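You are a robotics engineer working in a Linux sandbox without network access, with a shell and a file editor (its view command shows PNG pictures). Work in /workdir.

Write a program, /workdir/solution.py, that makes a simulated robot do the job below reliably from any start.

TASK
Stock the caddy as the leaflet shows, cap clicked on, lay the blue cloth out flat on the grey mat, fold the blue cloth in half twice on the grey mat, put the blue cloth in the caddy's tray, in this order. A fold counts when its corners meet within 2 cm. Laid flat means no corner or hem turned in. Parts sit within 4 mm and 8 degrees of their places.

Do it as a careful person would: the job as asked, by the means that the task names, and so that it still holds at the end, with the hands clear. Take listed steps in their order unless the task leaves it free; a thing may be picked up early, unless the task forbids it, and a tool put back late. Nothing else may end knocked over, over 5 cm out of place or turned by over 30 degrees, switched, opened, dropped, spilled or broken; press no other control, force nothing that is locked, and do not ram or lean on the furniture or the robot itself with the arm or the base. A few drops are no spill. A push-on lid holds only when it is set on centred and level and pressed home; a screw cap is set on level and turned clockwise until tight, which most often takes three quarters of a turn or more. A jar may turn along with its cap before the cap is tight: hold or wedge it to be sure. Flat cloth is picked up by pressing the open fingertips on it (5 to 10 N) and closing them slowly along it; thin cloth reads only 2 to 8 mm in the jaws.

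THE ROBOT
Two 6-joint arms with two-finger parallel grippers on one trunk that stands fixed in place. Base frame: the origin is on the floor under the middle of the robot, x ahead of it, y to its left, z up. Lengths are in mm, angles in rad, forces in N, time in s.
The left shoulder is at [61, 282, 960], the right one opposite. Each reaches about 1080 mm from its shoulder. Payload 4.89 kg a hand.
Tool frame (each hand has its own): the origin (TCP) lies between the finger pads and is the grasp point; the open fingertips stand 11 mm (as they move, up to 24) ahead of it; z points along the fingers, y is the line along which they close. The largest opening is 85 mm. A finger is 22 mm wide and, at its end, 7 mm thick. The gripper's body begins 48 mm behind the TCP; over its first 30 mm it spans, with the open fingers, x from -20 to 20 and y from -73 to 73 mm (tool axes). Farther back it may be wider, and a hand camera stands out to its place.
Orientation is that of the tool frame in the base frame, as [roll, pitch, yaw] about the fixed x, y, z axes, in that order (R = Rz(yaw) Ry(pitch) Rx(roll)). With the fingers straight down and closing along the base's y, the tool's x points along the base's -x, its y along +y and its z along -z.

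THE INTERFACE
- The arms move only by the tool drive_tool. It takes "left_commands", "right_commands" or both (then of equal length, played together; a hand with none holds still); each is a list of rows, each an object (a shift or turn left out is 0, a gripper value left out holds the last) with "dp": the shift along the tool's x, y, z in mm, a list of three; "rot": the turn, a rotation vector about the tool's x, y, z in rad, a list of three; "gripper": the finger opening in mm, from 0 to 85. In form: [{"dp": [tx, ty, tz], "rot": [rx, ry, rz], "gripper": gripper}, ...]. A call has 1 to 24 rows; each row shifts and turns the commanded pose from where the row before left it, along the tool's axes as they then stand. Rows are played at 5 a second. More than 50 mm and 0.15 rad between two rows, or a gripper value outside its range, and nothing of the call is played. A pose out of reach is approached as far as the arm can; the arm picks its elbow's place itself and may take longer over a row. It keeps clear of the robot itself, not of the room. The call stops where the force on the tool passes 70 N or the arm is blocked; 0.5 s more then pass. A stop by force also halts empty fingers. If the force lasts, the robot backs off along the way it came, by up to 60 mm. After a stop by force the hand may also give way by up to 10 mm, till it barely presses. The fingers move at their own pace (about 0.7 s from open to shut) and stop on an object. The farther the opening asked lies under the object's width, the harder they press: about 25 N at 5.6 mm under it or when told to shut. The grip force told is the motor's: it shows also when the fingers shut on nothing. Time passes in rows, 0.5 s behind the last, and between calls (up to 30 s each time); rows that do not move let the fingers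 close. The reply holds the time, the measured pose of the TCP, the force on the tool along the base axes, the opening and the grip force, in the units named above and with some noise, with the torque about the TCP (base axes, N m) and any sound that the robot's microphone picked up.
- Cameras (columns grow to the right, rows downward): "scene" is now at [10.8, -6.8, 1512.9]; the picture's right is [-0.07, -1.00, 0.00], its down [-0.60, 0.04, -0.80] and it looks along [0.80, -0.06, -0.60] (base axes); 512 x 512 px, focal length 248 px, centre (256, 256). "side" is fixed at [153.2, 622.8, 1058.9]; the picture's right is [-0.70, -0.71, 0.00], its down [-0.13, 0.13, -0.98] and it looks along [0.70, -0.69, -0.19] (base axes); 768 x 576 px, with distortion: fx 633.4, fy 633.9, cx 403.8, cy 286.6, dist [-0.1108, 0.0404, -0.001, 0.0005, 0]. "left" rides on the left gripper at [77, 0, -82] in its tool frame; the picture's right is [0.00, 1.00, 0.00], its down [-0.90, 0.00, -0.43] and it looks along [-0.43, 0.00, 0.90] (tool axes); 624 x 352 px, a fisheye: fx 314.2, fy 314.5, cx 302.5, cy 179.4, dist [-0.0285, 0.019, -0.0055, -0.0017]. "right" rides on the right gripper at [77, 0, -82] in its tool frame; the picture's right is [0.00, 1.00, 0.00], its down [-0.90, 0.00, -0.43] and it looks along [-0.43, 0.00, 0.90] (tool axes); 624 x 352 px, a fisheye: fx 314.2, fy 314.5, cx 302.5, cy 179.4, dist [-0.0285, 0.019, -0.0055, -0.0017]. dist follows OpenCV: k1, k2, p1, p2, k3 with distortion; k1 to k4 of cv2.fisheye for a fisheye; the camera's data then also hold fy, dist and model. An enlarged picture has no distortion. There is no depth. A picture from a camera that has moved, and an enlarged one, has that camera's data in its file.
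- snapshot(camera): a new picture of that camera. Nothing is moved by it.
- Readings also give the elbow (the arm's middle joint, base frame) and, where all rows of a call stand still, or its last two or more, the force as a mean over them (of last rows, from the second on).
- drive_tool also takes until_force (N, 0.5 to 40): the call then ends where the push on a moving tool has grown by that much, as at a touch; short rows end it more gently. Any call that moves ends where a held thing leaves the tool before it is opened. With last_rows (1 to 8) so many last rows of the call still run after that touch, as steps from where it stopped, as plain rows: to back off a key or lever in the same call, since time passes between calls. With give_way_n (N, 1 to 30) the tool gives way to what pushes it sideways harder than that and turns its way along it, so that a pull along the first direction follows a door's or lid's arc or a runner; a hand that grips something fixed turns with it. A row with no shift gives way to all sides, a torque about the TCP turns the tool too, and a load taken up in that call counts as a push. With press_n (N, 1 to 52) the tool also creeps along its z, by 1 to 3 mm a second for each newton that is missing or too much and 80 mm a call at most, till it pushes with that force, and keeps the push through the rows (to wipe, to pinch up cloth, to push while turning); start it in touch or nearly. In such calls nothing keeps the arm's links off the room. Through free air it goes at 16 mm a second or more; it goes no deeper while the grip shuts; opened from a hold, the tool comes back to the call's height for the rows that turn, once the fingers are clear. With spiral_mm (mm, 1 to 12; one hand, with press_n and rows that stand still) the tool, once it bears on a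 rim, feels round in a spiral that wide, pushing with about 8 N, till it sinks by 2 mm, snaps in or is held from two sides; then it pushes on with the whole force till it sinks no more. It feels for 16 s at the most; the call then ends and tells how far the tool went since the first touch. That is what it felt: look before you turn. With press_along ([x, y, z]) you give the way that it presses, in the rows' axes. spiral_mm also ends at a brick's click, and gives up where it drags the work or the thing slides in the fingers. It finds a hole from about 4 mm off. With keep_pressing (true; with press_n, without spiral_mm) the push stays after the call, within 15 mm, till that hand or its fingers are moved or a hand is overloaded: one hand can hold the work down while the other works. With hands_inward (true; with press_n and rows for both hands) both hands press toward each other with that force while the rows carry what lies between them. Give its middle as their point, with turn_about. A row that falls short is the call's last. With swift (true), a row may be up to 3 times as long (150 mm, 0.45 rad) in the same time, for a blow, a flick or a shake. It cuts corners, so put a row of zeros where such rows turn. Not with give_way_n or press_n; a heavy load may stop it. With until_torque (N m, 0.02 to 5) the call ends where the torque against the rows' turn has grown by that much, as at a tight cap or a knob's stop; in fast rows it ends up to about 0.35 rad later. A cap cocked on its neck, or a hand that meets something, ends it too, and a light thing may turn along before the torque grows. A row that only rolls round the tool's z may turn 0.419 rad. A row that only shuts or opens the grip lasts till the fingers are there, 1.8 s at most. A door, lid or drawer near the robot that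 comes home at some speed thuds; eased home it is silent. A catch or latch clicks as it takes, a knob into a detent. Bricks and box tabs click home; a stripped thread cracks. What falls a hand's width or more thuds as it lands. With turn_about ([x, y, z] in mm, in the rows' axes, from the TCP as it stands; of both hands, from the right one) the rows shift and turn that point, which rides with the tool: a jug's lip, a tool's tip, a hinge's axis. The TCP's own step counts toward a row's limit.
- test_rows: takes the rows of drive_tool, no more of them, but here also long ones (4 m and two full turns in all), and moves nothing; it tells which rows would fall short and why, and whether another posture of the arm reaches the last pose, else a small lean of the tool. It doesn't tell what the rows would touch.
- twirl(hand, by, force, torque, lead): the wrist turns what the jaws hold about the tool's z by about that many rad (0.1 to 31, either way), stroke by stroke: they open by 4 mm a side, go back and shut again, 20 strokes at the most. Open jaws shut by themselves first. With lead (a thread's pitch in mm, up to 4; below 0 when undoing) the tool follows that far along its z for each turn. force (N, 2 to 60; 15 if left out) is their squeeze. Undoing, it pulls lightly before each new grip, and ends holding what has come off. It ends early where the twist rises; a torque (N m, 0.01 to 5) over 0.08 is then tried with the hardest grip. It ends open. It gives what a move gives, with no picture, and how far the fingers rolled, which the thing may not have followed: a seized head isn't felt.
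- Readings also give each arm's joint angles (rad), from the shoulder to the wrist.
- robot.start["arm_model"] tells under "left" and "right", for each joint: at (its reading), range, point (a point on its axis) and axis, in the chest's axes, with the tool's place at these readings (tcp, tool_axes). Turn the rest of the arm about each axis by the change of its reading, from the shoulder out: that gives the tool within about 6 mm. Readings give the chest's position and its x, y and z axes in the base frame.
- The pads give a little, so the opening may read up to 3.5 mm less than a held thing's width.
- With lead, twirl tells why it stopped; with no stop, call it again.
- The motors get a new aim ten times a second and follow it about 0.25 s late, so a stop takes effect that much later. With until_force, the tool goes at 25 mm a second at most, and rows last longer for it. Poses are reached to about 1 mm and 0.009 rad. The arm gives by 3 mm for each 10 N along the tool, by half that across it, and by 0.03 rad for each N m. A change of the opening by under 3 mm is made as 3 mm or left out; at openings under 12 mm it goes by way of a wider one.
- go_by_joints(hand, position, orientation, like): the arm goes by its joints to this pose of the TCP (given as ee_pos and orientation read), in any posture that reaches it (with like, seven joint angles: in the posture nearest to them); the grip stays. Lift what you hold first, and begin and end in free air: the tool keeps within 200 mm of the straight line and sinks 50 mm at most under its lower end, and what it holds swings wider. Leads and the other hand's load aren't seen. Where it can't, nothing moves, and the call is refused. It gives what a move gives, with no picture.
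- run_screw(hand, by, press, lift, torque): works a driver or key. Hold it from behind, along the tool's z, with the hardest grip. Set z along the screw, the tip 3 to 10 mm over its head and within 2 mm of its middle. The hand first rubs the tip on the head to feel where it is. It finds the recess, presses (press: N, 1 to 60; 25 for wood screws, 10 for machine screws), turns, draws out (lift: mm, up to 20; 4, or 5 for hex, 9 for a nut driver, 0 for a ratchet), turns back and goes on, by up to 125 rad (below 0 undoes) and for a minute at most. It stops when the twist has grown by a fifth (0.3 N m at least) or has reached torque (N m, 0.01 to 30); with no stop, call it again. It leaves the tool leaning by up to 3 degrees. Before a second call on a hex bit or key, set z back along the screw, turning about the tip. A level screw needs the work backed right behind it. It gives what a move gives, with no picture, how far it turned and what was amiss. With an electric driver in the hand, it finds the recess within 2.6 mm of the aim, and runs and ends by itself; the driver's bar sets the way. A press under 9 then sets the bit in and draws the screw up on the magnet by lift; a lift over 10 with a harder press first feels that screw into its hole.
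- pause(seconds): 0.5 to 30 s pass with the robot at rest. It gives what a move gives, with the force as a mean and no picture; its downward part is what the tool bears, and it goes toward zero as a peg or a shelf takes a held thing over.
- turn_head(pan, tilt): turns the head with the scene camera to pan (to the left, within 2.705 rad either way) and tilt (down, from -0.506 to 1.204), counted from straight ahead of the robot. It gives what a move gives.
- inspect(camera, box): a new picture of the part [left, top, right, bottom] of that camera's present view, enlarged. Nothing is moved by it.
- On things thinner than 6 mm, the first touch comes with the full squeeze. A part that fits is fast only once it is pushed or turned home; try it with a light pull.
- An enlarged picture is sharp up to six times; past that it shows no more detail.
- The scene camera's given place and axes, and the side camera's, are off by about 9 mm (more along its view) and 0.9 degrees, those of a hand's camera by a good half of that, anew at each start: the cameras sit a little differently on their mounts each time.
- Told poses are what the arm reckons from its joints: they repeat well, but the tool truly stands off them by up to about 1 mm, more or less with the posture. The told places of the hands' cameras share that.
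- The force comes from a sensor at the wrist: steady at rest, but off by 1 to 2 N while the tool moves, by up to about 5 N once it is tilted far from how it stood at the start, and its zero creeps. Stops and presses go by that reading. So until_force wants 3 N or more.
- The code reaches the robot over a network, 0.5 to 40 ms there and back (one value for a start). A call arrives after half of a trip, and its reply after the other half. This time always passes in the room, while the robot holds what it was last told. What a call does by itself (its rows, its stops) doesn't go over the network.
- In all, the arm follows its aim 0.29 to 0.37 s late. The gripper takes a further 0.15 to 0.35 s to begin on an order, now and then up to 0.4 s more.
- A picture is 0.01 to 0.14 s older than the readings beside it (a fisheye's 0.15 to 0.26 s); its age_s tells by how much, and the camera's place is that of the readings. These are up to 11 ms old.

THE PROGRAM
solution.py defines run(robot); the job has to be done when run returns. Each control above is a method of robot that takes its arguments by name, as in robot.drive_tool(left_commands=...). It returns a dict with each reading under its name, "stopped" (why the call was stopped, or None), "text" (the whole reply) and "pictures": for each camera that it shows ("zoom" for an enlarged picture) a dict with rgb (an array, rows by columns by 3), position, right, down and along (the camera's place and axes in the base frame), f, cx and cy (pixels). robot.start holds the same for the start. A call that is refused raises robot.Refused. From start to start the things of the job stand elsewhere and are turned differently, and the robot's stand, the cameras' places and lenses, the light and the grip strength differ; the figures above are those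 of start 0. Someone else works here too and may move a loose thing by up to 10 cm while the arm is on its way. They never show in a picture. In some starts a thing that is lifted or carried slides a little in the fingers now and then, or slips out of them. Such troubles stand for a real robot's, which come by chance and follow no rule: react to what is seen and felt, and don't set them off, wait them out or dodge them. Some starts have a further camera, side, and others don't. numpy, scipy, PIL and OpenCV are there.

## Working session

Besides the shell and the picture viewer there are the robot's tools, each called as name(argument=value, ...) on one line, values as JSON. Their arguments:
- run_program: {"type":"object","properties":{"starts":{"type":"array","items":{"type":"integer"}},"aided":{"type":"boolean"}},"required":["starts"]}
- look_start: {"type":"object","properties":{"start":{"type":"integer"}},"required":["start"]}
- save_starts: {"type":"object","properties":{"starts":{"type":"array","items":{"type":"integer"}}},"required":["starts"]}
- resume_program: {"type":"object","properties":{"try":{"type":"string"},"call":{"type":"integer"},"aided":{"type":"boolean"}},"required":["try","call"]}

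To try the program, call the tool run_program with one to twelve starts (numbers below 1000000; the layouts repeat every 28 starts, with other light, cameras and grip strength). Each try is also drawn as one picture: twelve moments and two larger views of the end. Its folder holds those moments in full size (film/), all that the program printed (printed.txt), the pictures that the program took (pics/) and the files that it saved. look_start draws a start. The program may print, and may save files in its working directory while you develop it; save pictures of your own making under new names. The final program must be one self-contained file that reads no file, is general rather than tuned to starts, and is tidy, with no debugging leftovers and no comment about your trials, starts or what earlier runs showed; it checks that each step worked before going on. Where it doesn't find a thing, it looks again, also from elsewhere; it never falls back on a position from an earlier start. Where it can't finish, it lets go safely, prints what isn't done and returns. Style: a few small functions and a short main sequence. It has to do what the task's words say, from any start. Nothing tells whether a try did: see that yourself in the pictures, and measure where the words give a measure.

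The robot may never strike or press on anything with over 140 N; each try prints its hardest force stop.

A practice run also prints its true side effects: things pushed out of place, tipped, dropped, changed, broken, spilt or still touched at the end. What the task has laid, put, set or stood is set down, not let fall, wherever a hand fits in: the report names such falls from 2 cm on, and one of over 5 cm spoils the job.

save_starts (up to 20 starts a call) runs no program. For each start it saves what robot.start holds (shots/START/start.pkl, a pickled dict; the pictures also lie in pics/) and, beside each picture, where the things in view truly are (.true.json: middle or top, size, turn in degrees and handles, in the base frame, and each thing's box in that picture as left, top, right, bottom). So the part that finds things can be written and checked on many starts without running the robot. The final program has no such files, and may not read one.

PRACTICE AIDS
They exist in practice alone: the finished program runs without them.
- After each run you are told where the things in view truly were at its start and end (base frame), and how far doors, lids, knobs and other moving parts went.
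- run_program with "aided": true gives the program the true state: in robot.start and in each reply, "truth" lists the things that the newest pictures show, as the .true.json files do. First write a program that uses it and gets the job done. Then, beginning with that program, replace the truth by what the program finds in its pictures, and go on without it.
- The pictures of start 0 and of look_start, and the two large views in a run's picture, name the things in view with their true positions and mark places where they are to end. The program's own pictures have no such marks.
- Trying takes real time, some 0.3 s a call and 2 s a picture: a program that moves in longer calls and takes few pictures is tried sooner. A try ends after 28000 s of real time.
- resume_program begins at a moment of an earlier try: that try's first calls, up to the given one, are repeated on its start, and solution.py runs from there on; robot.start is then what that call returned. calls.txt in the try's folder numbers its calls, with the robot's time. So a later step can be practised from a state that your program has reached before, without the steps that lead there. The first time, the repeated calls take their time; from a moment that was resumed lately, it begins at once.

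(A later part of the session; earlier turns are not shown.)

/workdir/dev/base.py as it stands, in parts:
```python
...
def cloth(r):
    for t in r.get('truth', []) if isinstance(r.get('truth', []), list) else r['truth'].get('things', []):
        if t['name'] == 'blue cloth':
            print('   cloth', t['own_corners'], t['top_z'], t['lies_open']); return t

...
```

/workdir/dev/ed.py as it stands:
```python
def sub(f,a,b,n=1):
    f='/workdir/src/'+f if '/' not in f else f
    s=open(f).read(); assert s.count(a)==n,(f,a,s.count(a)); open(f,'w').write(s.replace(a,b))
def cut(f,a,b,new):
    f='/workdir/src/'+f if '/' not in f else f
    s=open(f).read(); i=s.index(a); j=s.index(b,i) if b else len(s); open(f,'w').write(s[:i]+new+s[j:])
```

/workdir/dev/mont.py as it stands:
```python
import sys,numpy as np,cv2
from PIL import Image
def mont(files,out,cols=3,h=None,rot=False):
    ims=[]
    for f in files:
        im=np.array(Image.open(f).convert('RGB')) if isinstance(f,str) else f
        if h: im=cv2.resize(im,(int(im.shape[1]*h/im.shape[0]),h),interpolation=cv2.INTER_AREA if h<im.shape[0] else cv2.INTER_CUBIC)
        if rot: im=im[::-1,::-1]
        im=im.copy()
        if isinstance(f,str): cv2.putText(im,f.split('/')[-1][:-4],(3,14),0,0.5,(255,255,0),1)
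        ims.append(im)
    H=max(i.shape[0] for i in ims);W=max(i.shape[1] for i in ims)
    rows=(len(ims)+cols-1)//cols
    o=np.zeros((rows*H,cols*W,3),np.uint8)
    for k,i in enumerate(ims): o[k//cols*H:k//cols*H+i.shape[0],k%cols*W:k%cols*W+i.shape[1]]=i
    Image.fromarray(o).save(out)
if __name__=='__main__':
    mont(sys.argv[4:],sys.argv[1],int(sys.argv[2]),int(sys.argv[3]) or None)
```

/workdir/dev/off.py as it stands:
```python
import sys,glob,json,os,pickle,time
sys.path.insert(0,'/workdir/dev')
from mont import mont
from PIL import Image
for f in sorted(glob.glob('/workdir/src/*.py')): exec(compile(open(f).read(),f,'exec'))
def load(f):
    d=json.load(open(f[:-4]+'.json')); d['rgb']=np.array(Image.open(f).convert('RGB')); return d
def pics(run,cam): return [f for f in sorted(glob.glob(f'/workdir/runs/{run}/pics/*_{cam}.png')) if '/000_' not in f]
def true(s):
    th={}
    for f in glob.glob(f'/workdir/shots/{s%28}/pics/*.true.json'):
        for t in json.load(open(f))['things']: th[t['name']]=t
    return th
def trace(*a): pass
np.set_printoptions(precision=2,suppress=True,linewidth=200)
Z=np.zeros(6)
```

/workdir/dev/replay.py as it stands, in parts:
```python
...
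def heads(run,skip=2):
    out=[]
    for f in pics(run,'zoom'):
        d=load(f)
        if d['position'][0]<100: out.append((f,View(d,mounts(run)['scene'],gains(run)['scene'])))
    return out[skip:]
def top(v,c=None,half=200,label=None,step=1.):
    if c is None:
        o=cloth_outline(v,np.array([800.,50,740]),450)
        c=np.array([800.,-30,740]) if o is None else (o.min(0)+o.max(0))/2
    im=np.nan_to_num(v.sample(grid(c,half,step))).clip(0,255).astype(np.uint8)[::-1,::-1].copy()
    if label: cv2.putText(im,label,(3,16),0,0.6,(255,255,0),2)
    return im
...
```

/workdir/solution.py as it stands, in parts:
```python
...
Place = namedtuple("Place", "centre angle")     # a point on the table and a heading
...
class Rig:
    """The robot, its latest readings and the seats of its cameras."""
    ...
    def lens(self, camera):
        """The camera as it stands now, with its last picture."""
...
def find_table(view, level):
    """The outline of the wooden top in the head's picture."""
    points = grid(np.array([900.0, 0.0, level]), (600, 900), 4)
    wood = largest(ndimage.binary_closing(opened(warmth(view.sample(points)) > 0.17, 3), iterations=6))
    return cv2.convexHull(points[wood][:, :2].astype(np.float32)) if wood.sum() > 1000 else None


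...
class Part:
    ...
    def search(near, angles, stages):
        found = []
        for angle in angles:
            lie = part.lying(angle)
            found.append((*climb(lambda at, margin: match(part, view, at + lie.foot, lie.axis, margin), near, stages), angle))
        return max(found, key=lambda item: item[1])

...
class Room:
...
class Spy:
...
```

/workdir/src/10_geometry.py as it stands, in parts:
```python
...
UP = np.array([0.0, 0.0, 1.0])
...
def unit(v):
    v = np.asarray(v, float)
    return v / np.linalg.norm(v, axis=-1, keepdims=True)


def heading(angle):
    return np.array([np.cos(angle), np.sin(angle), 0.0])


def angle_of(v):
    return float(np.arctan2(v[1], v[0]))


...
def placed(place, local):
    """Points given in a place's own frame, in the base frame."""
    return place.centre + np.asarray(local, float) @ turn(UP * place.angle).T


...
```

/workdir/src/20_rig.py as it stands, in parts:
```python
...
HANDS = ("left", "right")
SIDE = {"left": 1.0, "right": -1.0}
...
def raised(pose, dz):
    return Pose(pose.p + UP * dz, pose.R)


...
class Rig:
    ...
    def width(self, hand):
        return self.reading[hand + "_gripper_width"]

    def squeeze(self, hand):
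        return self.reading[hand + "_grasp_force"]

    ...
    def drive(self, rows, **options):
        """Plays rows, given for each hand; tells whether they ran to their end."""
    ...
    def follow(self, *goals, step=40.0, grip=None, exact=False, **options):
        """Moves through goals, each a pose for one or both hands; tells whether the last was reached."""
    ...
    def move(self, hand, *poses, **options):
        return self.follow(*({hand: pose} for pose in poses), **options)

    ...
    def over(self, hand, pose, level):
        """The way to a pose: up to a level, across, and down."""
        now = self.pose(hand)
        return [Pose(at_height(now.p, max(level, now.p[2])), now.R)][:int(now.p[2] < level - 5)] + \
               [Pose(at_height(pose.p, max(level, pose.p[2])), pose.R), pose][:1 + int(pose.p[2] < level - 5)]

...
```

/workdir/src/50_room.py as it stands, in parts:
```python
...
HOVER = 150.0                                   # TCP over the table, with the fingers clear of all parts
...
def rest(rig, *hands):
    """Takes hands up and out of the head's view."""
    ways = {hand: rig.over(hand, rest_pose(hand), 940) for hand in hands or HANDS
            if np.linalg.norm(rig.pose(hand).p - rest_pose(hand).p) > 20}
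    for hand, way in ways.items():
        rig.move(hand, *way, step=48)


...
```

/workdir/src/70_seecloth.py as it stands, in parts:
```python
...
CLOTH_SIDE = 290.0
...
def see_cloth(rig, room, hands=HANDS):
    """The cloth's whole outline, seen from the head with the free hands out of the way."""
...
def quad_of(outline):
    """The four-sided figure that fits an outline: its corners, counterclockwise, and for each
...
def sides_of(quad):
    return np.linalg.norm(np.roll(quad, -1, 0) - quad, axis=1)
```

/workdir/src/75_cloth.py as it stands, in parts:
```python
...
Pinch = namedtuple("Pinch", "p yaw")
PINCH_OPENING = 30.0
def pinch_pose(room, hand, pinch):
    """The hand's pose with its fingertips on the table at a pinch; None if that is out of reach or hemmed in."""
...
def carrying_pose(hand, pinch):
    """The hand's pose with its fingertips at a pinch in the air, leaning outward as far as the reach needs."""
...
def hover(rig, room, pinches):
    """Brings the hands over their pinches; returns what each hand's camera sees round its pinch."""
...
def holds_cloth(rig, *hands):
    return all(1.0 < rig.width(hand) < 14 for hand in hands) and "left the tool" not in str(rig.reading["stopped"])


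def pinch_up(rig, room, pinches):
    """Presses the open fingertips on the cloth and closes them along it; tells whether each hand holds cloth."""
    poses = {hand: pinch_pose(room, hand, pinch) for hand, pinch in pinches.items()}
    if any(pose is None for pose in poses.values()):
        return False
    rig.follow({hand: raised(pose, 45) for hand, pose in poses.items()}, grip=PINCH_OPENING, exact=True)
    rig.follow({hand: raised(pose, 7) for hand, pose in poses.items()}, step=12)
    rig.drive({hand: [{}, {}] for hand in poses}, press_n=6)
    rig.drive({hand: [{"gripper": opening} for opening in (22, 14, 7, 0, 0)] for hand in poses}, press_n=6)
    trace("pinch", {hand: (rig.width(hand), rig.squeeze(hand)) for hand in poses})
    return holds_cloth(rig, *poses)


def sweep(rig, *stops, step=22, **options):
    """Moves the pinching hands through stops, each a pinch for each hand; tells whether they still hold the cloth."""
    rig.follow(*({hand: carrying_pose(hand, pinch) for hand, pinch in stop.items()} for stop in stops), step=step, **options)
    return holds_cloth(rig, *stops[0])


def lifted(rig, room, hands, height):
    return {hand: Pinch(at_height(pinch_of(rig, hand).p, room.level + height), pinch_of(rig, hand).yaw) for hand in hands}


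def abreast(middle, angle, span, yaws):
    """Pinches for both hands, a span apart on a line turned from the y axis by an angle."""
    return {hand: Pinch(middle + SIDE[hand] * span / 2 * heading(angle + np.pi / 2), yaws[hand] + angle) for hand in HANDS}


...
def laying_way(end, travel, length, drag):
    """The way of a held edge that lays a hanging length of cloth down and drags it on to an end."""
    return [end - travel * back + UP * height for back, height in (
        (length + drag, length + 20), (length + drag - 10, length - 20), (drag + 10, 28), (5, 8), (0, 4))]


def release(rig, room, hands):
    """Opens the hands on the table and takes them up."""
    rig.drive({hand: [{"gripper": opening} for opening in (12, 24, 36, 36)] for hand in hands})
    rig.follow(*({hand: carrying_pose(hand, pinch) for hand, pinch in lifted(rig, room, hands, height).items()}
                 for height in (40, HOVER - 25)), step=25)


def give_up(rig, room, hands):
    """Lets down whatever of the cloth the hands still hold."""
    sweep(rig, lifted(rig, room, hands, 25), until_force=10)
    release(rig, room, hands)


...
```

View /tmp/a.png

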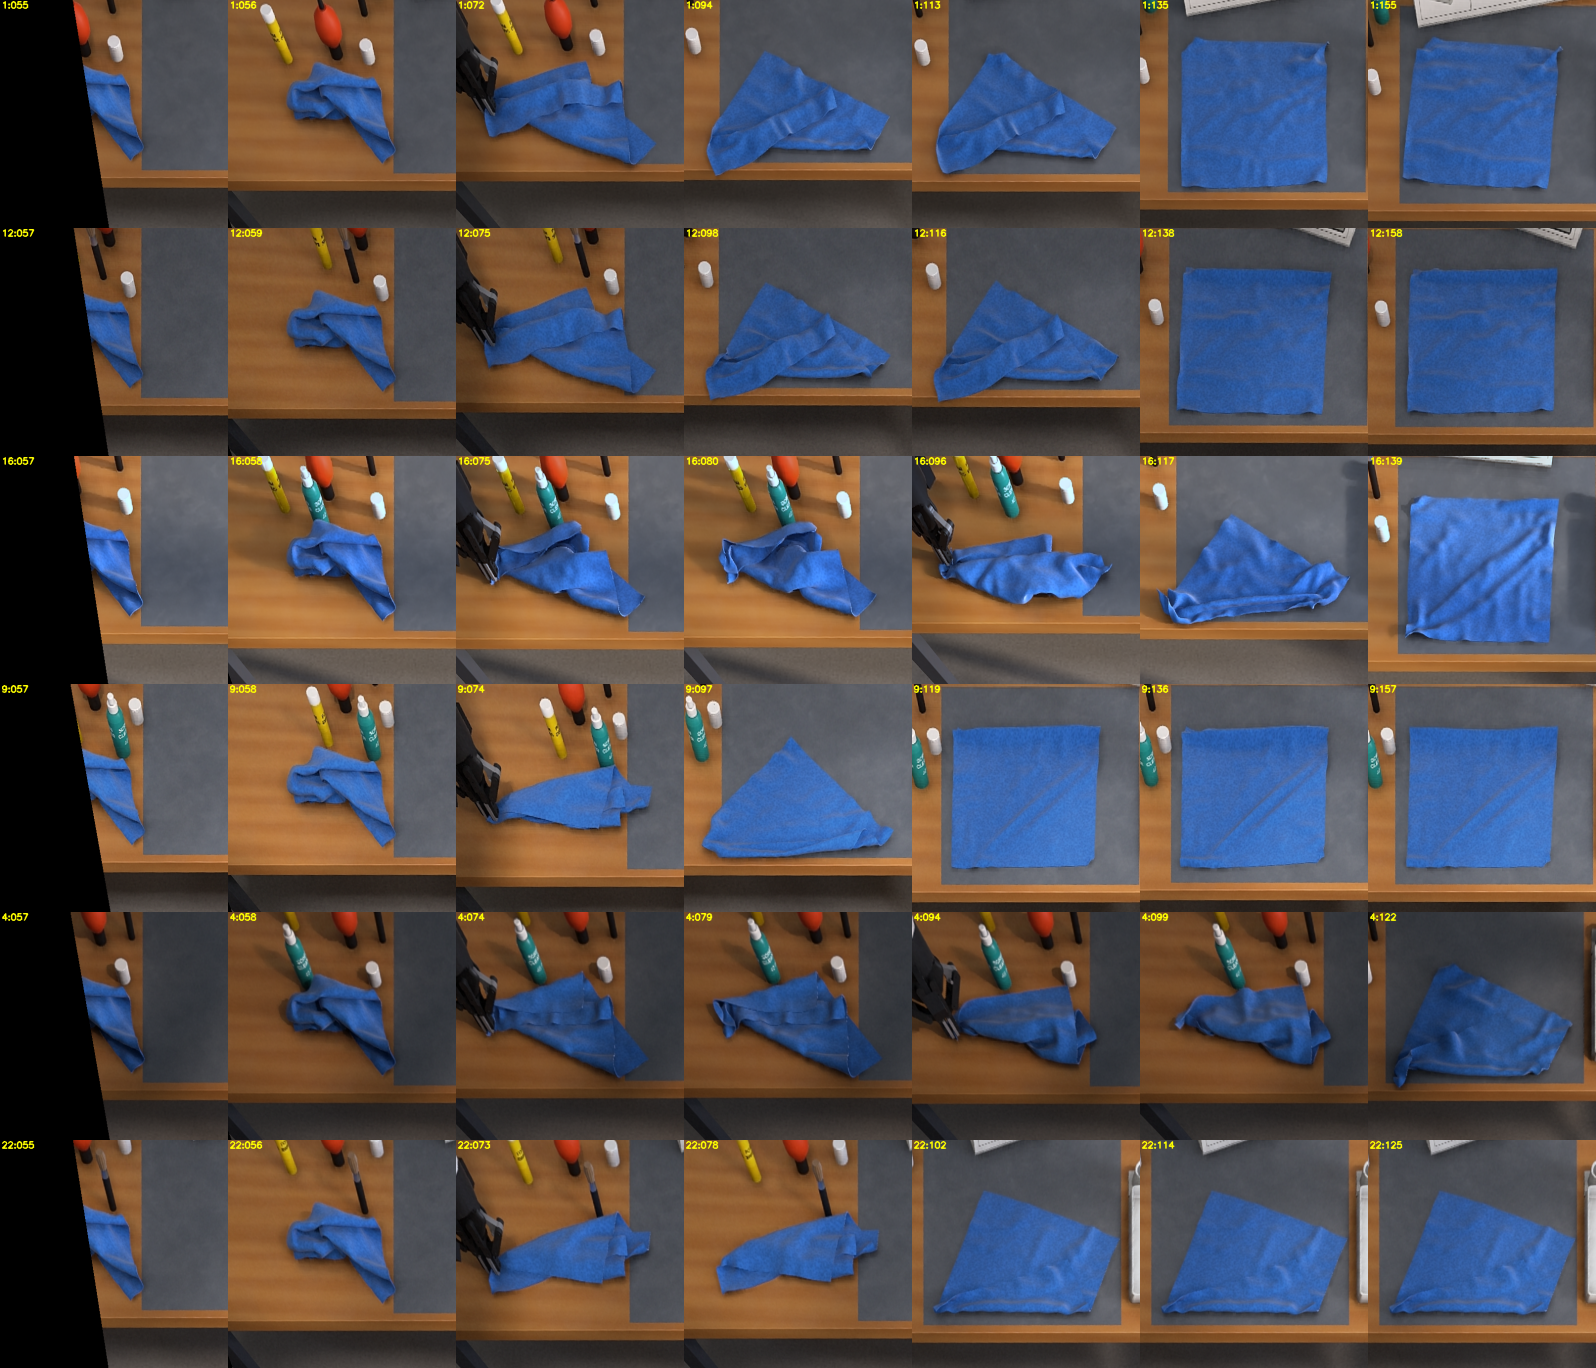

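```bash
cd /workdir; for r in 1 12 16 9; do echo == $r; grep -E "^## (stretch|pinch|kite|state)" runs/015_start$r/log.txt | cut -c1-150; grep "T blue" runs/015_start$r/log.txt | tail -1; tail -1 runs/015_start$r/calls.txt | cut -c1-80; done
```

```text
== 1
## state 0 0.235 [149.72 124.69 105.18 249.17] [23.19 31.44  9.9  16.41]
## pinch {'left': (8.1, 20.0)}
## kite [661.96  83.93 740.31] 341.367
## pinch {'right': (2.4, 17.5)}
## stretch 269.061 304.553 362.500
## state 1 0.578 [1883.93 1881.09  288.2    50.82] [  30.7  1595.97   55.16   50.8 ]
## pinch {'left': (2.4, 4.7), 'right': (8.4, 3.2)}
## state 2 0.590 [118.02 368.35 253.33 333.96] [56.31 74.59 10.22 26.29]
## pinch {'left': (8.7, 3.5), 'right': (2.4, 3.1)}
## stretch 246.201 270.305 280.000
## state 3 1.012 [282.44 290.31 303.76 295.12] [ 6.55  3.49 17.58  7.92]
## pinch {'left': (3.9, 6.7), 'right': (2.4, 20.6)}
## stretch 255.798 262.703 280.000
## state 4 0.989 [283.15 288.27 290.93 297.48] [ 4.47  4.97 21.56  9.36]
      T blue cloth [[805.0, -18.0, 742.0], [[929.0, -178.0, 746.0], [654.0, -148.0, 741.0], [672.0, 142.0, 748.0], [930.0, 86.0, 741.0]], 0.95, 754.0]
126 272.2 s inspect
== 12
## state 0 0.236 [150.75 124.25 104.71 250.06] [23.49 31.86  8.95 17.91]
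## pinch {'left': (8.1, 16.5)}
## kite [671.34  86.26 740.71] 338.166
## pinch {'right': (8.1, 3.2)}
## stretch 292.065 329.683 362.500
## state 1 0.536 [191.66 313.49 249.75 216.5 ] [29.26 41.41  4.37 15.39]
## pinch {'left': (0.0, 5.7), 'right': (2.3, 20.2)}
## state 2 0.556 [205.69 297.46 247.53 189.53] [33.89 45.71  5.18 21.82]
## pinch {'left': (2.3, 15.5), 'right': (2.9, 8.7)}
## stretch 258.073 269.523 280.000
## state 3 1.014 [290.99 294.21 291.01 293.77] [3.98 3.73 4.76 4.87]
## pinch {'left': (2.3, 14.9), 'right': (7.5, 16.0)}
## stretch 255.552 261.004 280.000
## state 4 1.008 [287.6  294.17 288.09 295.37] [4.6  3.26 6.61 4.42]
      T blue cloth [[798.0, -25.0, 742.0], [[929.0, -174.0, 743.0], [656.0, -168.0, 742.0], [651.0, 125.0, 744.0], [941.0, 114.0, 741.0]], 0.95, 755.0]
127 270.9 s inspect
== 16
## state 0 0.241 [151.39 126.26 105.51 250.83] [24.35 31.65  8.57 15.82]
## pinch {'left': (2.4, 42.5)}
## kite [694.16 116.89 740.73] 306.433
## state 1 0.356 [318.94   9.85 224.91 481.59] [115.83  30.86  24.93  55.3 ]
## pinch {'left': (1.9, 42.5)}
## kite [724.99  90.53 740.73] 329.663
## pinch {'right': (2.4, 42.7)}
## stretch 274.307 334.145 362.500
## state 2 0.544 [484.99 234.87 115.54 287.96] [51.2  78.52 14.58 32.36]
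## pinch {'left': (1.3, 43.0), 'right': (2.4, 42.5)}
## stretch 241.062 262.513 280.000
## state 3 0.989 [290.77 293.06 284.68 287.71] [ 2.4   4.93  7.79 11.84]
## pinch {'left': (2.9, 42.6), 'right': (1.6, 29.7)}
## stretch 255.478 263.080 280.000
## state 4 0.975 [280.09 295.47 287.2  286.02] [5.65 8.33 8.42 7.05]
## pinch {'left': (1.9, 39.8), 'right': (2.4, 37.2)}
## stretch 257.260 263.289 280.000
## state 5 0.999 [295.76 294.72 277.46 293.57] [6.02 2.21 4.65 4.8 ]
      T blue cloth [[800.0, -15.0, 742.0], [[664.0, 141.0, 741.0], [651.0, -149.0, 741.0], [930.0, -172.0, 741.0], [934.0, 119.0, 746.0]], 0.94, 755.0]
144 333.3 s inspect
== 9
## state 0 0.236 [150.57 123.84 105.   249.25] [25.84 31.4   9.37 15.54]
## pinch {'left': (7.3, 24.2)}
## kite [787.38 100.27 740.52] 324.802
## pinch {'right': (6.8, 4.6)}
## stretch 285.278 332.176 362.500
## state 1 0.613 [246.11 303.54 328.82 202.55] [ 3.79 19.98  3.14 56.2 ]
## pinch {'left': (5.7, 4.5), 'right': (2.4, 28.7)}
## stretch 245.924 259.124 280.000
## state 2 0.978 [286.33 294.72 282.23 286.62] [10.57  4.83  3.13  3.58]
## pinch {'left': (4.9, 2.9), 'right': (0.0, 23.5)}
## state 3 0.962 [277.93 293.34 281.11 288.48] [9.88 6.82 6.76 6.68]
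## pinch {'left': (2.4, 28.8), 'right': (5.9, 8.4)}
## stretch 249.080 258.837 280.000
## state 4 0.977 [286.67 281.18 297.23 282.75] [2.69 9.43 3.2  3.07]
      T blue cloth [[802.0, -25.0, 743.0], [[929.0, -166.0, 741.0], [938.0, 110.0, 742.0], [658.0, 126.0, 743.0], [669.0, -154.0, 747.0]], 0.9, 761.0]
126 279.6 s inspect
```

```bash
cd /workdir; grep -n -B6 -A8 "^## pinch" runs/015_start9/log.txt | sed -n 17,50p | cut -c1-230
```

```text
89-62 112.5 drive right=4 r[754.2, 133.2, 809.3] F[0.1, 0.4, 0.5] w30.0 g0.1
90-63 113.7 drive right=3 r[754.9, 132.8, 808.5] F[0.3, 0.1, 0.0] w30.0 g0.1
91-64 115.1 drive right=4 r[753.7, 133.1, 770.6] F[-0.4, 0.3, 0.6] w30.0 g0.2
92-65 116.2 drive right=2 press_n=6 r[753.7, 133.1, 766.4] F[-0.3, 0.2, 1.2] w30.0 g0.1
93-66 128.0 drive right=5 press_n=6 r[754.6, 133.7, 766.8] F[-0.4, 0.0, 5.9] w6.8 g4.6
94-      T blue cloth [[749.0, 255.0, 749.0], [[792.0, 103.0, 744.0], [737.0, 153.0, 761.0], [740.0, 436.0, 743.0], [695.0, 205.0, 752.0]], 0.28, 766.0]
95:## pinch {'right': (6.8, 4.6)}
96-67 133.1 drive left=22 right=22 l[734.1, 162.4, 1034.0] F[1.2, 0.4, -1.0] w6.8 g24.1 r[733.9, -122.7, 1034.2] F[0.0, 0.5, -0.2] w2.7 g28.1
97-      T blue cloth [[736.0, -6.0, 983.0], [[752.0, -165.0, 1003.0], [716.0, -91.0, 1013.0], [689.0, 171.0, 998.0], [687.0, -42.0, 968.0]], 0.24, 1023.0]
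98-68 137.2 drive left=24 right=24 until_force=3 l[734.2, 186.3, 1033.9] F[0.4, -2.2, -0.6] w7.3 g25.2 r[734.3, -145.8, 1034.1] F[0.2, 2.5, -0.6] w2.7 g29.1 !! stopped in row 18 (left hand): the force on the tool changed by as muc
99-      T blue cloth [[737.0, 14.0, 966.0], [[752.0, -187.0, 998.0], [737.0, 14.0, 805.0], [690.0, 193.0, 995.0], [726.0, 4.0, 913.0]], 0.13, 1023.0]
100-## stretch 285.278 332.176 362.500
101-69 142.7 drive left=24 right=24 l[673.7, 184.4, 783.4] F[1.1, -1.7, -0.2] w7.3 g24.5 r[674.4, -144.4, 783.0] F[-0.2, 2.2, 0.5] w2.7 g29.0
102-      T blue cloth [[716.0, 14.0, 749.0], [[692.0, -185.0, 755.0], [874.0, 14.0, 751.0], [658.0, 159.0, 741.0], [746.0, 2.0, 741.0]], 0.5, 772.0]
103-70 143.8 drive left=2 right=2 l[653.8, 184.9, 769.9] F[0.9, -1.9, 0.8] w7.3 g24.0 r[655.0, -144.7, 770.4] F[1.1, 2.3, 2.3] w2.7 g28.5
--
125-82 166.0 drive left=4 right=4 l[834.3, 7.1, 770.7] F[0.1, 0.7, -0.1] w30.0 g0.0 r[661.3, -168.6, 770.9] F[0.1, 0.1, 0.1] w29.7 g0.1
126-      T blue cloth [[692.0, 5.0, 744.0], [[664.0, -196.0, 746.0], [860.0, 10.0, 748.0], [643.0, 154.0, 742.0], [733.0, -6.0, 741.0]], 0.61, 762.0]
127-83 167.0 drive left=2 right=2 press_n=6 l[834.2, 7.2, 765.7] F[0.0, 1.0, -0.5] w30.0 g0.1 r[661.4, -168.4, 766.4] F[0.0, 0.1, 1.5] w29.7 g0.4
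128-      T blue cloth [[693.0, 5.0, 744.0], [[664.0, -196.0, 742.0], [861.0, 9.0, 742.0], [643.0, 154.0, 742.0], [733.0, -6.0, 741.0]], 0.61, 760.0]
129-84 174.8 drive left=5 right=5 press_n=6 l[834.8, 6.8, 765.7] F[1.0, 0.8, 6.0] w5.7 g4.5 r[661.4, -168.4, 766.5] F[-0.5, 1.4, 6.1] w2.4 g28.7
130-      T blue cloth [[700.0, 1.0, 744.0], [[658.0, -191.0, 741.0], [851.0, 17.0, 741.0], [649.0, 154.0, 741.0], [737.0, -9.0, 741.0]], 0.58, 760.0]
131:## pinch {'left': (5.7, 4.5), 'right': (2.4, 28.7)}
132-85 178.9 drive left=17 right=17 l[784.4, 98.8, 1074.5] F[0.5, 0.9, -1.3] w1.9 g28.6 r[784.5, -147.1, 1074.0] F[-0.5, 0.3, -0.6] w2.4 g28.7
133-      T blue cloth [[778.0, -18.0, 930.0], [[789.0, -166.0, 1037.0], [794.0, 121.0, 1037.0], [780.0, 117.0, 790.0], [788.0, -142.0, 800.0]], 0.12, 1059.0]
134-86 181.0 drive left=12 right=12 until_force=3 l[784.7, 105.4, 1074.3] F[-0.3, -0.7, -1.2] w1.9 g28.9 r[784.0, -153.7, 1074.3] F[0.2, 2.0, -0.3] w2.4 g28.8 !! stopped in row 8 (left hand): the force on the tool changed by as mu
135-      T blue cloth [[783.0, -20.0, 932.0], [[788.0, -172.0, 1037.0], [795.0, 126.0, 1036.0], [814.0, 106.0, 793.0], [774.0, -144.0, 801.0]], 0.07, 1059.0]
136-## stretch 245.924 259.124 280.000
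137-87 186.5 drive left=24 right=24 l[850.6, 103.5, 821.6] F[0.7, -0.7, 0.4] w1.9 g28.8 r[851.0, -154.4, 821.3] F[0.1, 1.1, -0.1] w2.4 g28.7
138-      T blue cloth [[749.0, -21.0, 755.0], [[856.0, -172.0, 784.0], [861.0, 125.0, 784.0], [607.0, 126.0, 744.0], [622.0, -151.0, 748.0]], 0.83, 806.0]
139-88 188.1 drive left=5 right=5 l[916.1, 104.4, 769.5] F[-0.5, -1.0, 1.3] w1.9 g29.1 r[918.4, -153.7, 768.8] F[-0.6, 1.9, 1.3] w2.4 g28.4
--
160-100 209.8 drive left=4 right=4 l[672.9, 111.9, 770.2] F[0.7, 0.1, 0.0] w30.0 g0.0 r[692.2, -145.6, 771.3] F[0.0, 0.3, 0.4] w30.5 g0.1
161-      T blue cloth [[803.0, -19.0, 743.0], [[941.0, -162.0, 741.0], [941.0, 116.0, 741.0], [657.0, 128.0, 744.0], [673.0, -149.0, 746.0]], 0.89, 761.0]
```

```bash
cd /workdir; grep -E "^## (table|gains|calib|caddy)" runs/015_start9/log.txt | cut -c1-330; cat dev/build.sh; cat > dev/res.py <<'E'
"""python3 dev/res.py RUN main.py -> builds solution.py with restore() for that run"""
import sys,re,subprocess
import numpy as np
run,main=sys.argv[1:3]
L=open(f'/workdir/runs/{run}/log.txt').read().split('\n')
tab=next(l for l in L if l.startswith('## table'))
m=[eval(x) for x in re.findall(r'\[[^\]]*,[^\]]*\]',tab)][:3]
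g=next(l for l in L if l.startswith('## gains'))[9:]
def place(l):
    a=re.search(r'\(\[([^\]]*)\], ([-\d.]+)\)',l); return [float(x) for x in a[1].split()],float(a[2])
mats=[place(l) for l in L if l.startswith('## calib')]
mat=(np.mean([x[0] for x in mats],0).tolist(),float(np.mean([x[1] for x in mats])))
cad=[place(l) for l in L if l.startswith('## caddy')][-1]
code=f'''
def restore(robot):
    spy = Spy(robot)
    spy.start = dict(robot.start); spy.start["pictures"] = {{c: robot.snapshot(camera=c)["pictures"][c] for c in ("scene", "left", "right")}}
    rig = Rig(spy)
    rig.mounts = dict(zip(("scene", "left", "right"), map(np.array, {m})))
    rig.gains = {{k: np.array(v) for k, v in {g}.items()}}
    room = Room(Place(np.array({mat[0]}), {mat[1]}), find_table(rig.lens("scene"), {mat[0][2]}))
    room.caddy = Place(np.array({cad[0]}), {cad[1]})
    trace("table", *{m}); trace("gains", {g})
    trace("calib", room.mat); trace("caddy", room.caddy)
    return rig, room
'''
open('/tmp/_res.py','w').write(code+open(main).read())
subprocess.run(['bash','/workdir/dev/build.sh','/tmp/_res.py'])
E
cat > /tmp/s.py <<'E'
exec(open('/workdir/dev/off.py').read()); exec(open('/workdir/dev/replay.py').read())
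ims=[]
for r in ['015_start1','015_start16','015_start9']:
    f,v=heads(r)[-1]; ims.append(top(v,half=170,step=0.6,label=r))
mont(ims,'/tmp/a.png',3,530)
E
python3 /tmp/s.py
```

```text
## calib right [ 2.06  3.32 -3.73  0.   -0.   -0.  ] ([824.57 -50.36 740.5 ], 0.001) 465
## calib left [ 1.73  4.48  7.09  0.   -0.01  0.  ] ([824.35 -49.81 740.54], -0.001) 446
## table [3.14039, 2.01899, -12.91985, -0.00836, 0.01211, -0.02389] [1.72746, 4.47754, 7.09123, 0.00193, -0.01219, 0.00275] [2.05727, 3.31727, -3.73336, 0.00236, -0.00133, -0.00028] {'P': 60, 'drag': 25}
## gains {'scene': [1.021, 1.0, 0.988], 'left': [1.05, 1.0, 0.944], 'right': [1.03, 1.0, 0.956]}
## caddy ([ 775.96 -373.08  740.52], 0.000) 0.833
#!/bin/bash
# usage: build.sh main.py
cd /workdir; : > solution.py
for f in src/*.py dev/spy.py "$@"; do cat $f >> solution.py; printf "\n\n" >> solution.py; done
python3 -c "import ast;ast.parse(open('solution.py').read())"; wc -l solution.py
```

View /tmp/a.png

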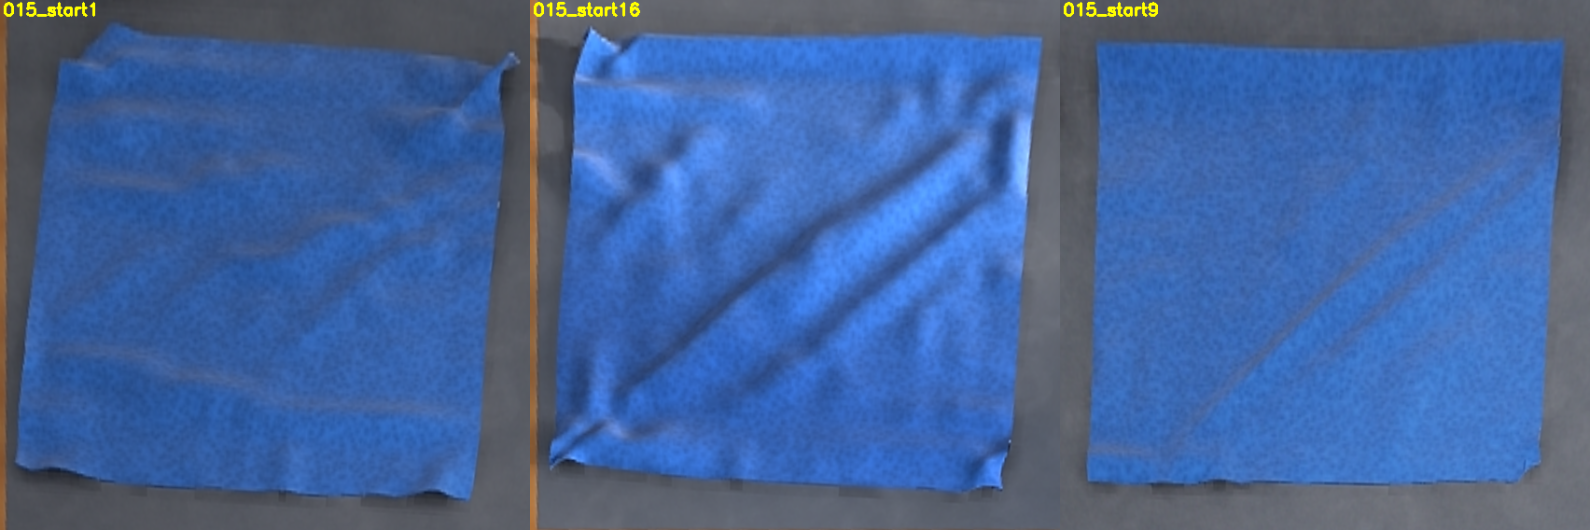

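```bash
cd /workdir; cat > /tmp/e1.py <<'E'
V = {}
def smooth(rig, room, hand, p, yaw, force=6, to=44):
    pose = pinch_pose(room, hand, Pinch(p, yaw))
    if pose is None: print("no pose", p, yaw); return
    rig.move(hand, *rig.over(hand, raised(pose, 20), room.level + 90), grip=0)
    rig.move(hand, raised(pose, 6), step=8)
    rig.drive({hand: [{}, {}]}, press_n=force)
    rig.drive({hand: [{"gripper": float(g)} for g in np.arange(12, to + 1, 8)]}, press_n=force)
    rig.move(hand, raised(rig.pose(hand), 50))
def run(robot):
    rig, room = restore(robot)
    o = see_cloth(rig, room); quad, strays = quad_of(o); c = quad.mean(0)
    nl = max(quad, key=lambda p: p[1] - p[0]); fl = max(quad, key=lambda p: p[1] + p[0]); nr = min(quad, key=lambda p: p[1] + p[0]); fr = min(quad, key=lambda p: p[1] - p[0])
    smooth(rig, room, "left", nl + 25 * unit(c - nl), -np.pi / 4)
    smooth(rig, room, "left", fl + 25 * unit(c - fl), -np.pi / 4)
    smooth(rig, room, "left", nl + 120 * unit(c - nl), -np.pi / 4, to=68)
    rest(rig)
    smooth(rig, room, "right", nr + 22 * unit(c - nr), -np.pi / 4)
    o = see_cloth(rig, room)
E
python3 dev/res.py 015_start16 /tmp/e1.py
```

```text
1438 solution.py
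```

resume_program(try="015_start16", call=144, aided=true)

```text
start 16: the program ran to its end; ended at 376 s after 27 calls; force stops 0; side effects: none; picture: runs/016_start16/film.png
truly, at the start (base frame, mm): screen cleaner middle [837.0, 293.0, 786.0], turned -98.0 degrees; dust blower middle [898.0, 281.0, 796.0], turned -104.0 degrees; lens brush middle [944.0, 192.0, 787.0], turned -86.0 degrees; swab tube middle [871.0, 369.0, 781.0], turned -53.0 degrees; sprayer cap middle [862.0, 179.0, 753.0], turned -121.0 degrees; blue cloth middle [756.0, 256.0, 757.0], its own corners [[801.0, 354.0, 741.0], [755.0, 279.0, 741.0], [644.0, 172.0, 741.0], [820.0, 243.0, 741.0]], 21% lying open; grey mat top [825.0, -50.0, 740.0], turned -90.0 degrees; caddy's tray top [775.0, -372.0, 744.0], turned -90.0 degrees; screen care caddy middle [800.0, -372.0, 753.0], turned -90.0 degrees
truly, at the end (base frame, mm): screen cleaner middle [837.0, 293.0, 786.0], turned -98.0 degrees; dust blower middle [898.0, 281.0, 796.0], turned -104.0 degrees; lens brush middle [944.0, 192.0, 787.0], turned -86.0 degrees; swab tube middle [871.0, 369.0, 781.0], turned -53.0 degrees; sprayer cap middle [862.0, 179.0, 753.0], turned -121.0 degrees; blue cloth middle [791.0, -20.0, 742.0], its own corners [[650.0, 130.0, 742.0], [641.0, -162.0, 741.0], [933.0, -172.0, 745.0], [938.0, 123.0, 742.0]], 97% lying open; grey mat top [825.0, -50.0, 740.0], turned -90.0 degrees; caddy's tray top [775.0, -372.0, 744.0], turned -90.0 degrees; screen care caddy middle [800.0, -372.0, 753.0], turned -90.0 degrees
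```

```bash
cd /workdir; cat > /tmp/s.py <<'E'
exec(open('/workdir/dev/off.py').read()); exec(open('/workdir/dev/replay.py').read())
ims=[]
for r in sys.argv[1:]:
  for f,v in heads(r,0)[-2:]: ims.append(top(v,half=180,step=0.6,label=r))
mont(ims,'/tmp/a.png',2,600)
E
python3 /tmp/s.py 016_start16; grep -v "^ *T" runs/016_start16/log.txt | grep press | cut -c1-150
```

```text
4 339.3 drive left=2 press_n=6 l[681.2, 122.8, 765.7] F[-0.7, -0.1, 0.2] w0.0 g34.0
5 342.2 drive left=5 press_n=6 l[681.1, 122.4, 763.2] F[-0.1, 0.3, 4.8] w44.5 g0.1
9 348.2 drive left=2 press_n=6 l[922.9, 106.3, 766.3] F[0.1, -0.6, 2.9] w0.0 g23.5
10 350.3 drive left=5 press_n=6 l[922.7, 106.0, 763.8] F[0.4, 0.0, 4.1] w44.8 g0.3
14 355.9 drive left=2 press_n=6 l[743.1, 50.2, 765.1] F[-0.1, -0.1, 0.6] w0.0 g22.9
15 358.6 drive left=8 press_n=6 l[743.7, 50.2, 757.9] F[-0.2, -0.2, 1.1] w68.8 g0.0
20 369.0 drive right=2 press_n=6 r[663.0, -136.3, 767.6] F[0.6, -0.2, 0.9] w0.0 g32.5
21 371.9 drive right=5 press_n=6 r[663.3, -136.3, 763.9] F[0.4, 0.8, 3.8] w44.5 g0.0
```

View /tmp/a.png

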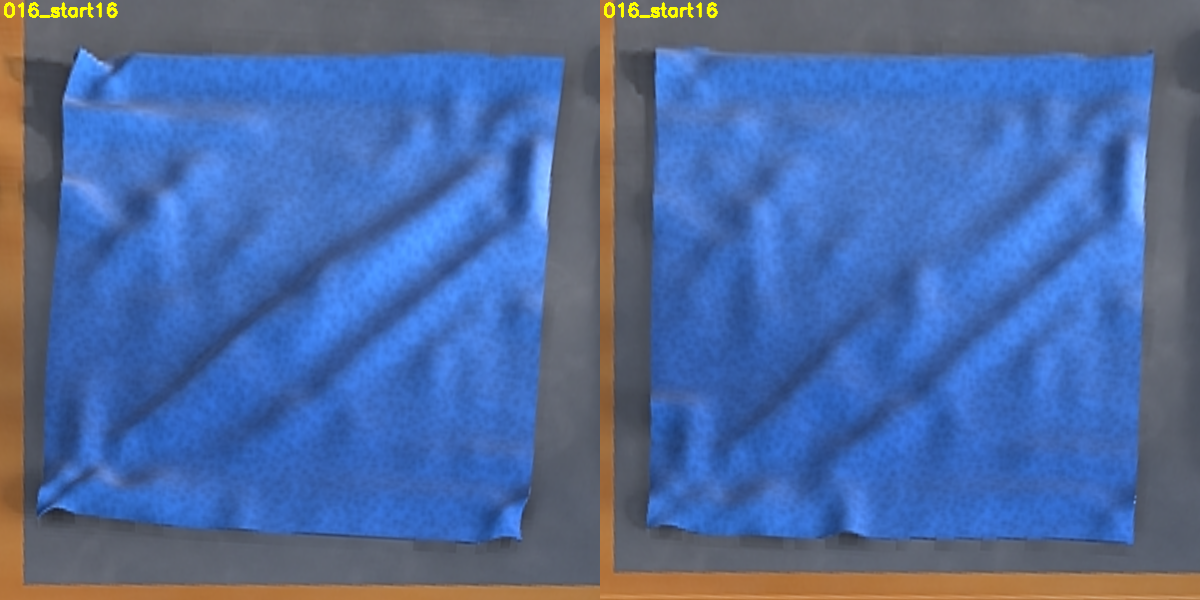

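```bash
cd /workdir; cat > /tmp/p.py <<'E'
exec(open('/workdir/dev/ed.py').read())
cut('75_cloth.py','def pinch_up','def sweep','''def touch_down(rig, room, pinches, opening):
    """Sets the fingertips on the cloth at pinches; tells whether they got there."""
    poses = {hand: pinch_pose(room, hand, pinch) for hand, pinch in pinches.items()}
    if None in poses.values():
        return False
    rig.follow({hand: raised(pose, 45) for hand, pose in poses.items()}, grip=opening, exact=True)
    rig.follow({hand: raised(pose, 7) for hand, pose in poses.items()}, step=12)
    return rig.drive({hand: [{}, {}] for hand in poses}, press_n=6)


def pinch_up(rig, room, pinches):
    """Presses the open fingertips on the cloth and closes them along it; tells whether each hand holds cloth."""
    if not touch_down(rig, room, pinches, PINCH_OPENING):
        return False
    rig.drive({hand: [{"gripper": opening} for opening in (22, 14, 7, 0, 0)] for hand in pinches}, press_n=6)
    rig.drive({hand: [{}] * 6 for hand in pinches}, press_n=2)
    trace("pinch", {hand: (rig.width(hand), rig.squeeze(hand)) for hand in pinches})
    return holds_cloth(rig, *pinches)


''')
cut('75_cloth.py','def release','def give_up','''def lift_off(rig, room, hands):
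    rig.follow(*({hand: carrying_pose(hand, pinch) for hand, pinch in lifted(rig, room, hands, height).items()}
                 for height in (40, HOVER - 25)), step=25)


def release(rig, room, hands):
    """Opens the hands pressed on the cloth, which smooths out their pinches, and takes them up."""
    rig.drive({hand: [{}] * 4 for hand in hands}, press_n=5)
    rig.drive({hand: [{"gripper": opening} for opening in (12, 20, 28, 36, 42)] for hand in hands}, press_n=5)
    lift_off(rig, room, hands)


''')
E
python3 /tmp/p.py
cat > src/80_fold.py <<'E'
# ---------------------------------------------------------------- folding the cloth

def slip_off(rig, room, hands, travel):
    """Lets go of a crease: the jaws open ahead, and the rear finger brushes the crease over."""
    rig.drive({hand: [{"dp": (rig.pose(hand).R.T @ shift).tolist(), "gripper": opening}
                      for shift, opening in ((3 * travel, 14), (6 * travel, 26), (0 * UP, 26), (0 * UP, 26), (8 * travel + 2 * UP, 26), (8 * travel + 6 * UP, 26))]
               for hand in hands})
    lift_off(rig, room, hands)


def fold(rig, room, quad, way_of_crease):
    """Lifts the cloth by both ends of a middle line and lays it down doubled, the crease leading."""
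    middles = (quad + np.roll(quad, -1, 0)) / 2
    k = np.argmax(middles @ way_of_crease)
    ends = {"left": middles[k], "right": middles[k - 2]}
    along = unit(ends["left"] - ends["right"])
    angle = angle_of(way_of_crease) - np.pi / 2
    yaws = {hand: np.pi / 2 * (-SIDE[hand] if abs(angle) < 0.8 else 1) for hand in HANDS}
    pinches = {hand: Pinch(ends[hand] - SIDE[hand] * V["in"] * along, yaws[hand] + angle_of(along) - np.pi / 2) for hand in HANDS}
    hover(rig, room, pinches)
    if not pinch_up(rig, room, pinches):
        return give_up(rig, room, HANDS)
    span, length = np.linalg.norm(pinches["left"].p - pinches["right"].p), CLOTH_SIDE / 2 - 15
    travel = np.cross(UP, way_of_crease)
    room.cloth = placed(room.mat, (-40, 10, 0))
    way = laying_way(room.cloth + travel * length / 2, travel, length, V["drag"])
    if sweep(rig, lifted(rig, room, HANDS, length + 25)) and sweep(rig, *(abreast(p, angle, span, yaws) for p in way), step=15):
        return slip_off(rig, room, HANDS, travel)
    give_up(rig, room, HANDS)
E
cat > /tmp/e2.py <<'E'
V = {"in": 16, "drag": 25}
def run(robot):
    rig, room = restore(robot)
    for a in (0, np.pi / 2):
        o = see_cloth(rig, room); quad, strays = quad_of(o); trace("quad", quad[:, :2].ravel(), sides_of(quad), strays)
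        fold(rig, room, quad, heading(room.mat.angle + a))
    o = see_cloth(rig, room); quad, strays = quad_of(o); trace("quad", quad[:, :2].ravel(), sides_of(quad), strays)
E
python3 dev/res.py 015_start12 /tmp/e2.py
```

```text
1469 solution.py
```

resume_program(try="015_start12", call=127, aided=true)

```text
start 12: the program ran to its end; ended at 336 s after 36 calls; force stops 0; side effects: none; picture: runs/017_start12/film.png
truly, at the start (base frame, mm): screen cleaner middle [1013.0, 310.0, 786.0], turned -97.0 degrees; dust blower middle [940.0, 214.0, 796.0], turned -97.0 degrees; lens brush middle [869.0, 226.0, 787.0], turned -82.0 degrees; swab tube middle [901.0, 284.0, 781.0], turned -70.0 degrees; sprayer cap middle [840.0, 173.0, 753.0], turned -73.0 degrees; blue cloth middle [756.0, 256.0, 757.0], its own corners [[801.0, 354.0, 741.0], [755.0, 279.0, 741.0], [644.0, 172.0, 741.0], [820.0, 243.0, 741.0]], 21% lying open; grey mat top [825.0, -50.0, 740.0], turned -90.0 degrees; caddy's tray top [775.0, -372.0, 744.0], turned -90.0 degrees
truly, at the end (base frame, mm): screen cleaner middle [1013.0, 310.0, 786.0], turned -97.0 degrees; dust blower middle [940.0, 214.0, 796.0], turned -96.0 degrees; lens brush middle [869.0, 226.0, 787.0], turned -82.0 degrees; swab tube middle [901.0, 284.0, 781.0], turned -70.0 degrees; sprayer cap middle [840.0, 173.0, 753.0], turned -73.0 degrees; blue cloth middle [799.0, -30.0, 743.0], its own corners [[923.0, -180.0, 742.0], [666.0, -178.0, 742.0], [651.0, 116.0, 744.0], [941.0, 111.0, 741.0]], 94% lying open; grey mat top [825.0, -50.0, 740.0], turned -90.0 degrees; caddy's tray top [775.0, -372.0, 744.0], turned -90.0 degrees; screen care caddy middle [800.0, -372.0, 753.0], turned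 -90.0 degrees
```

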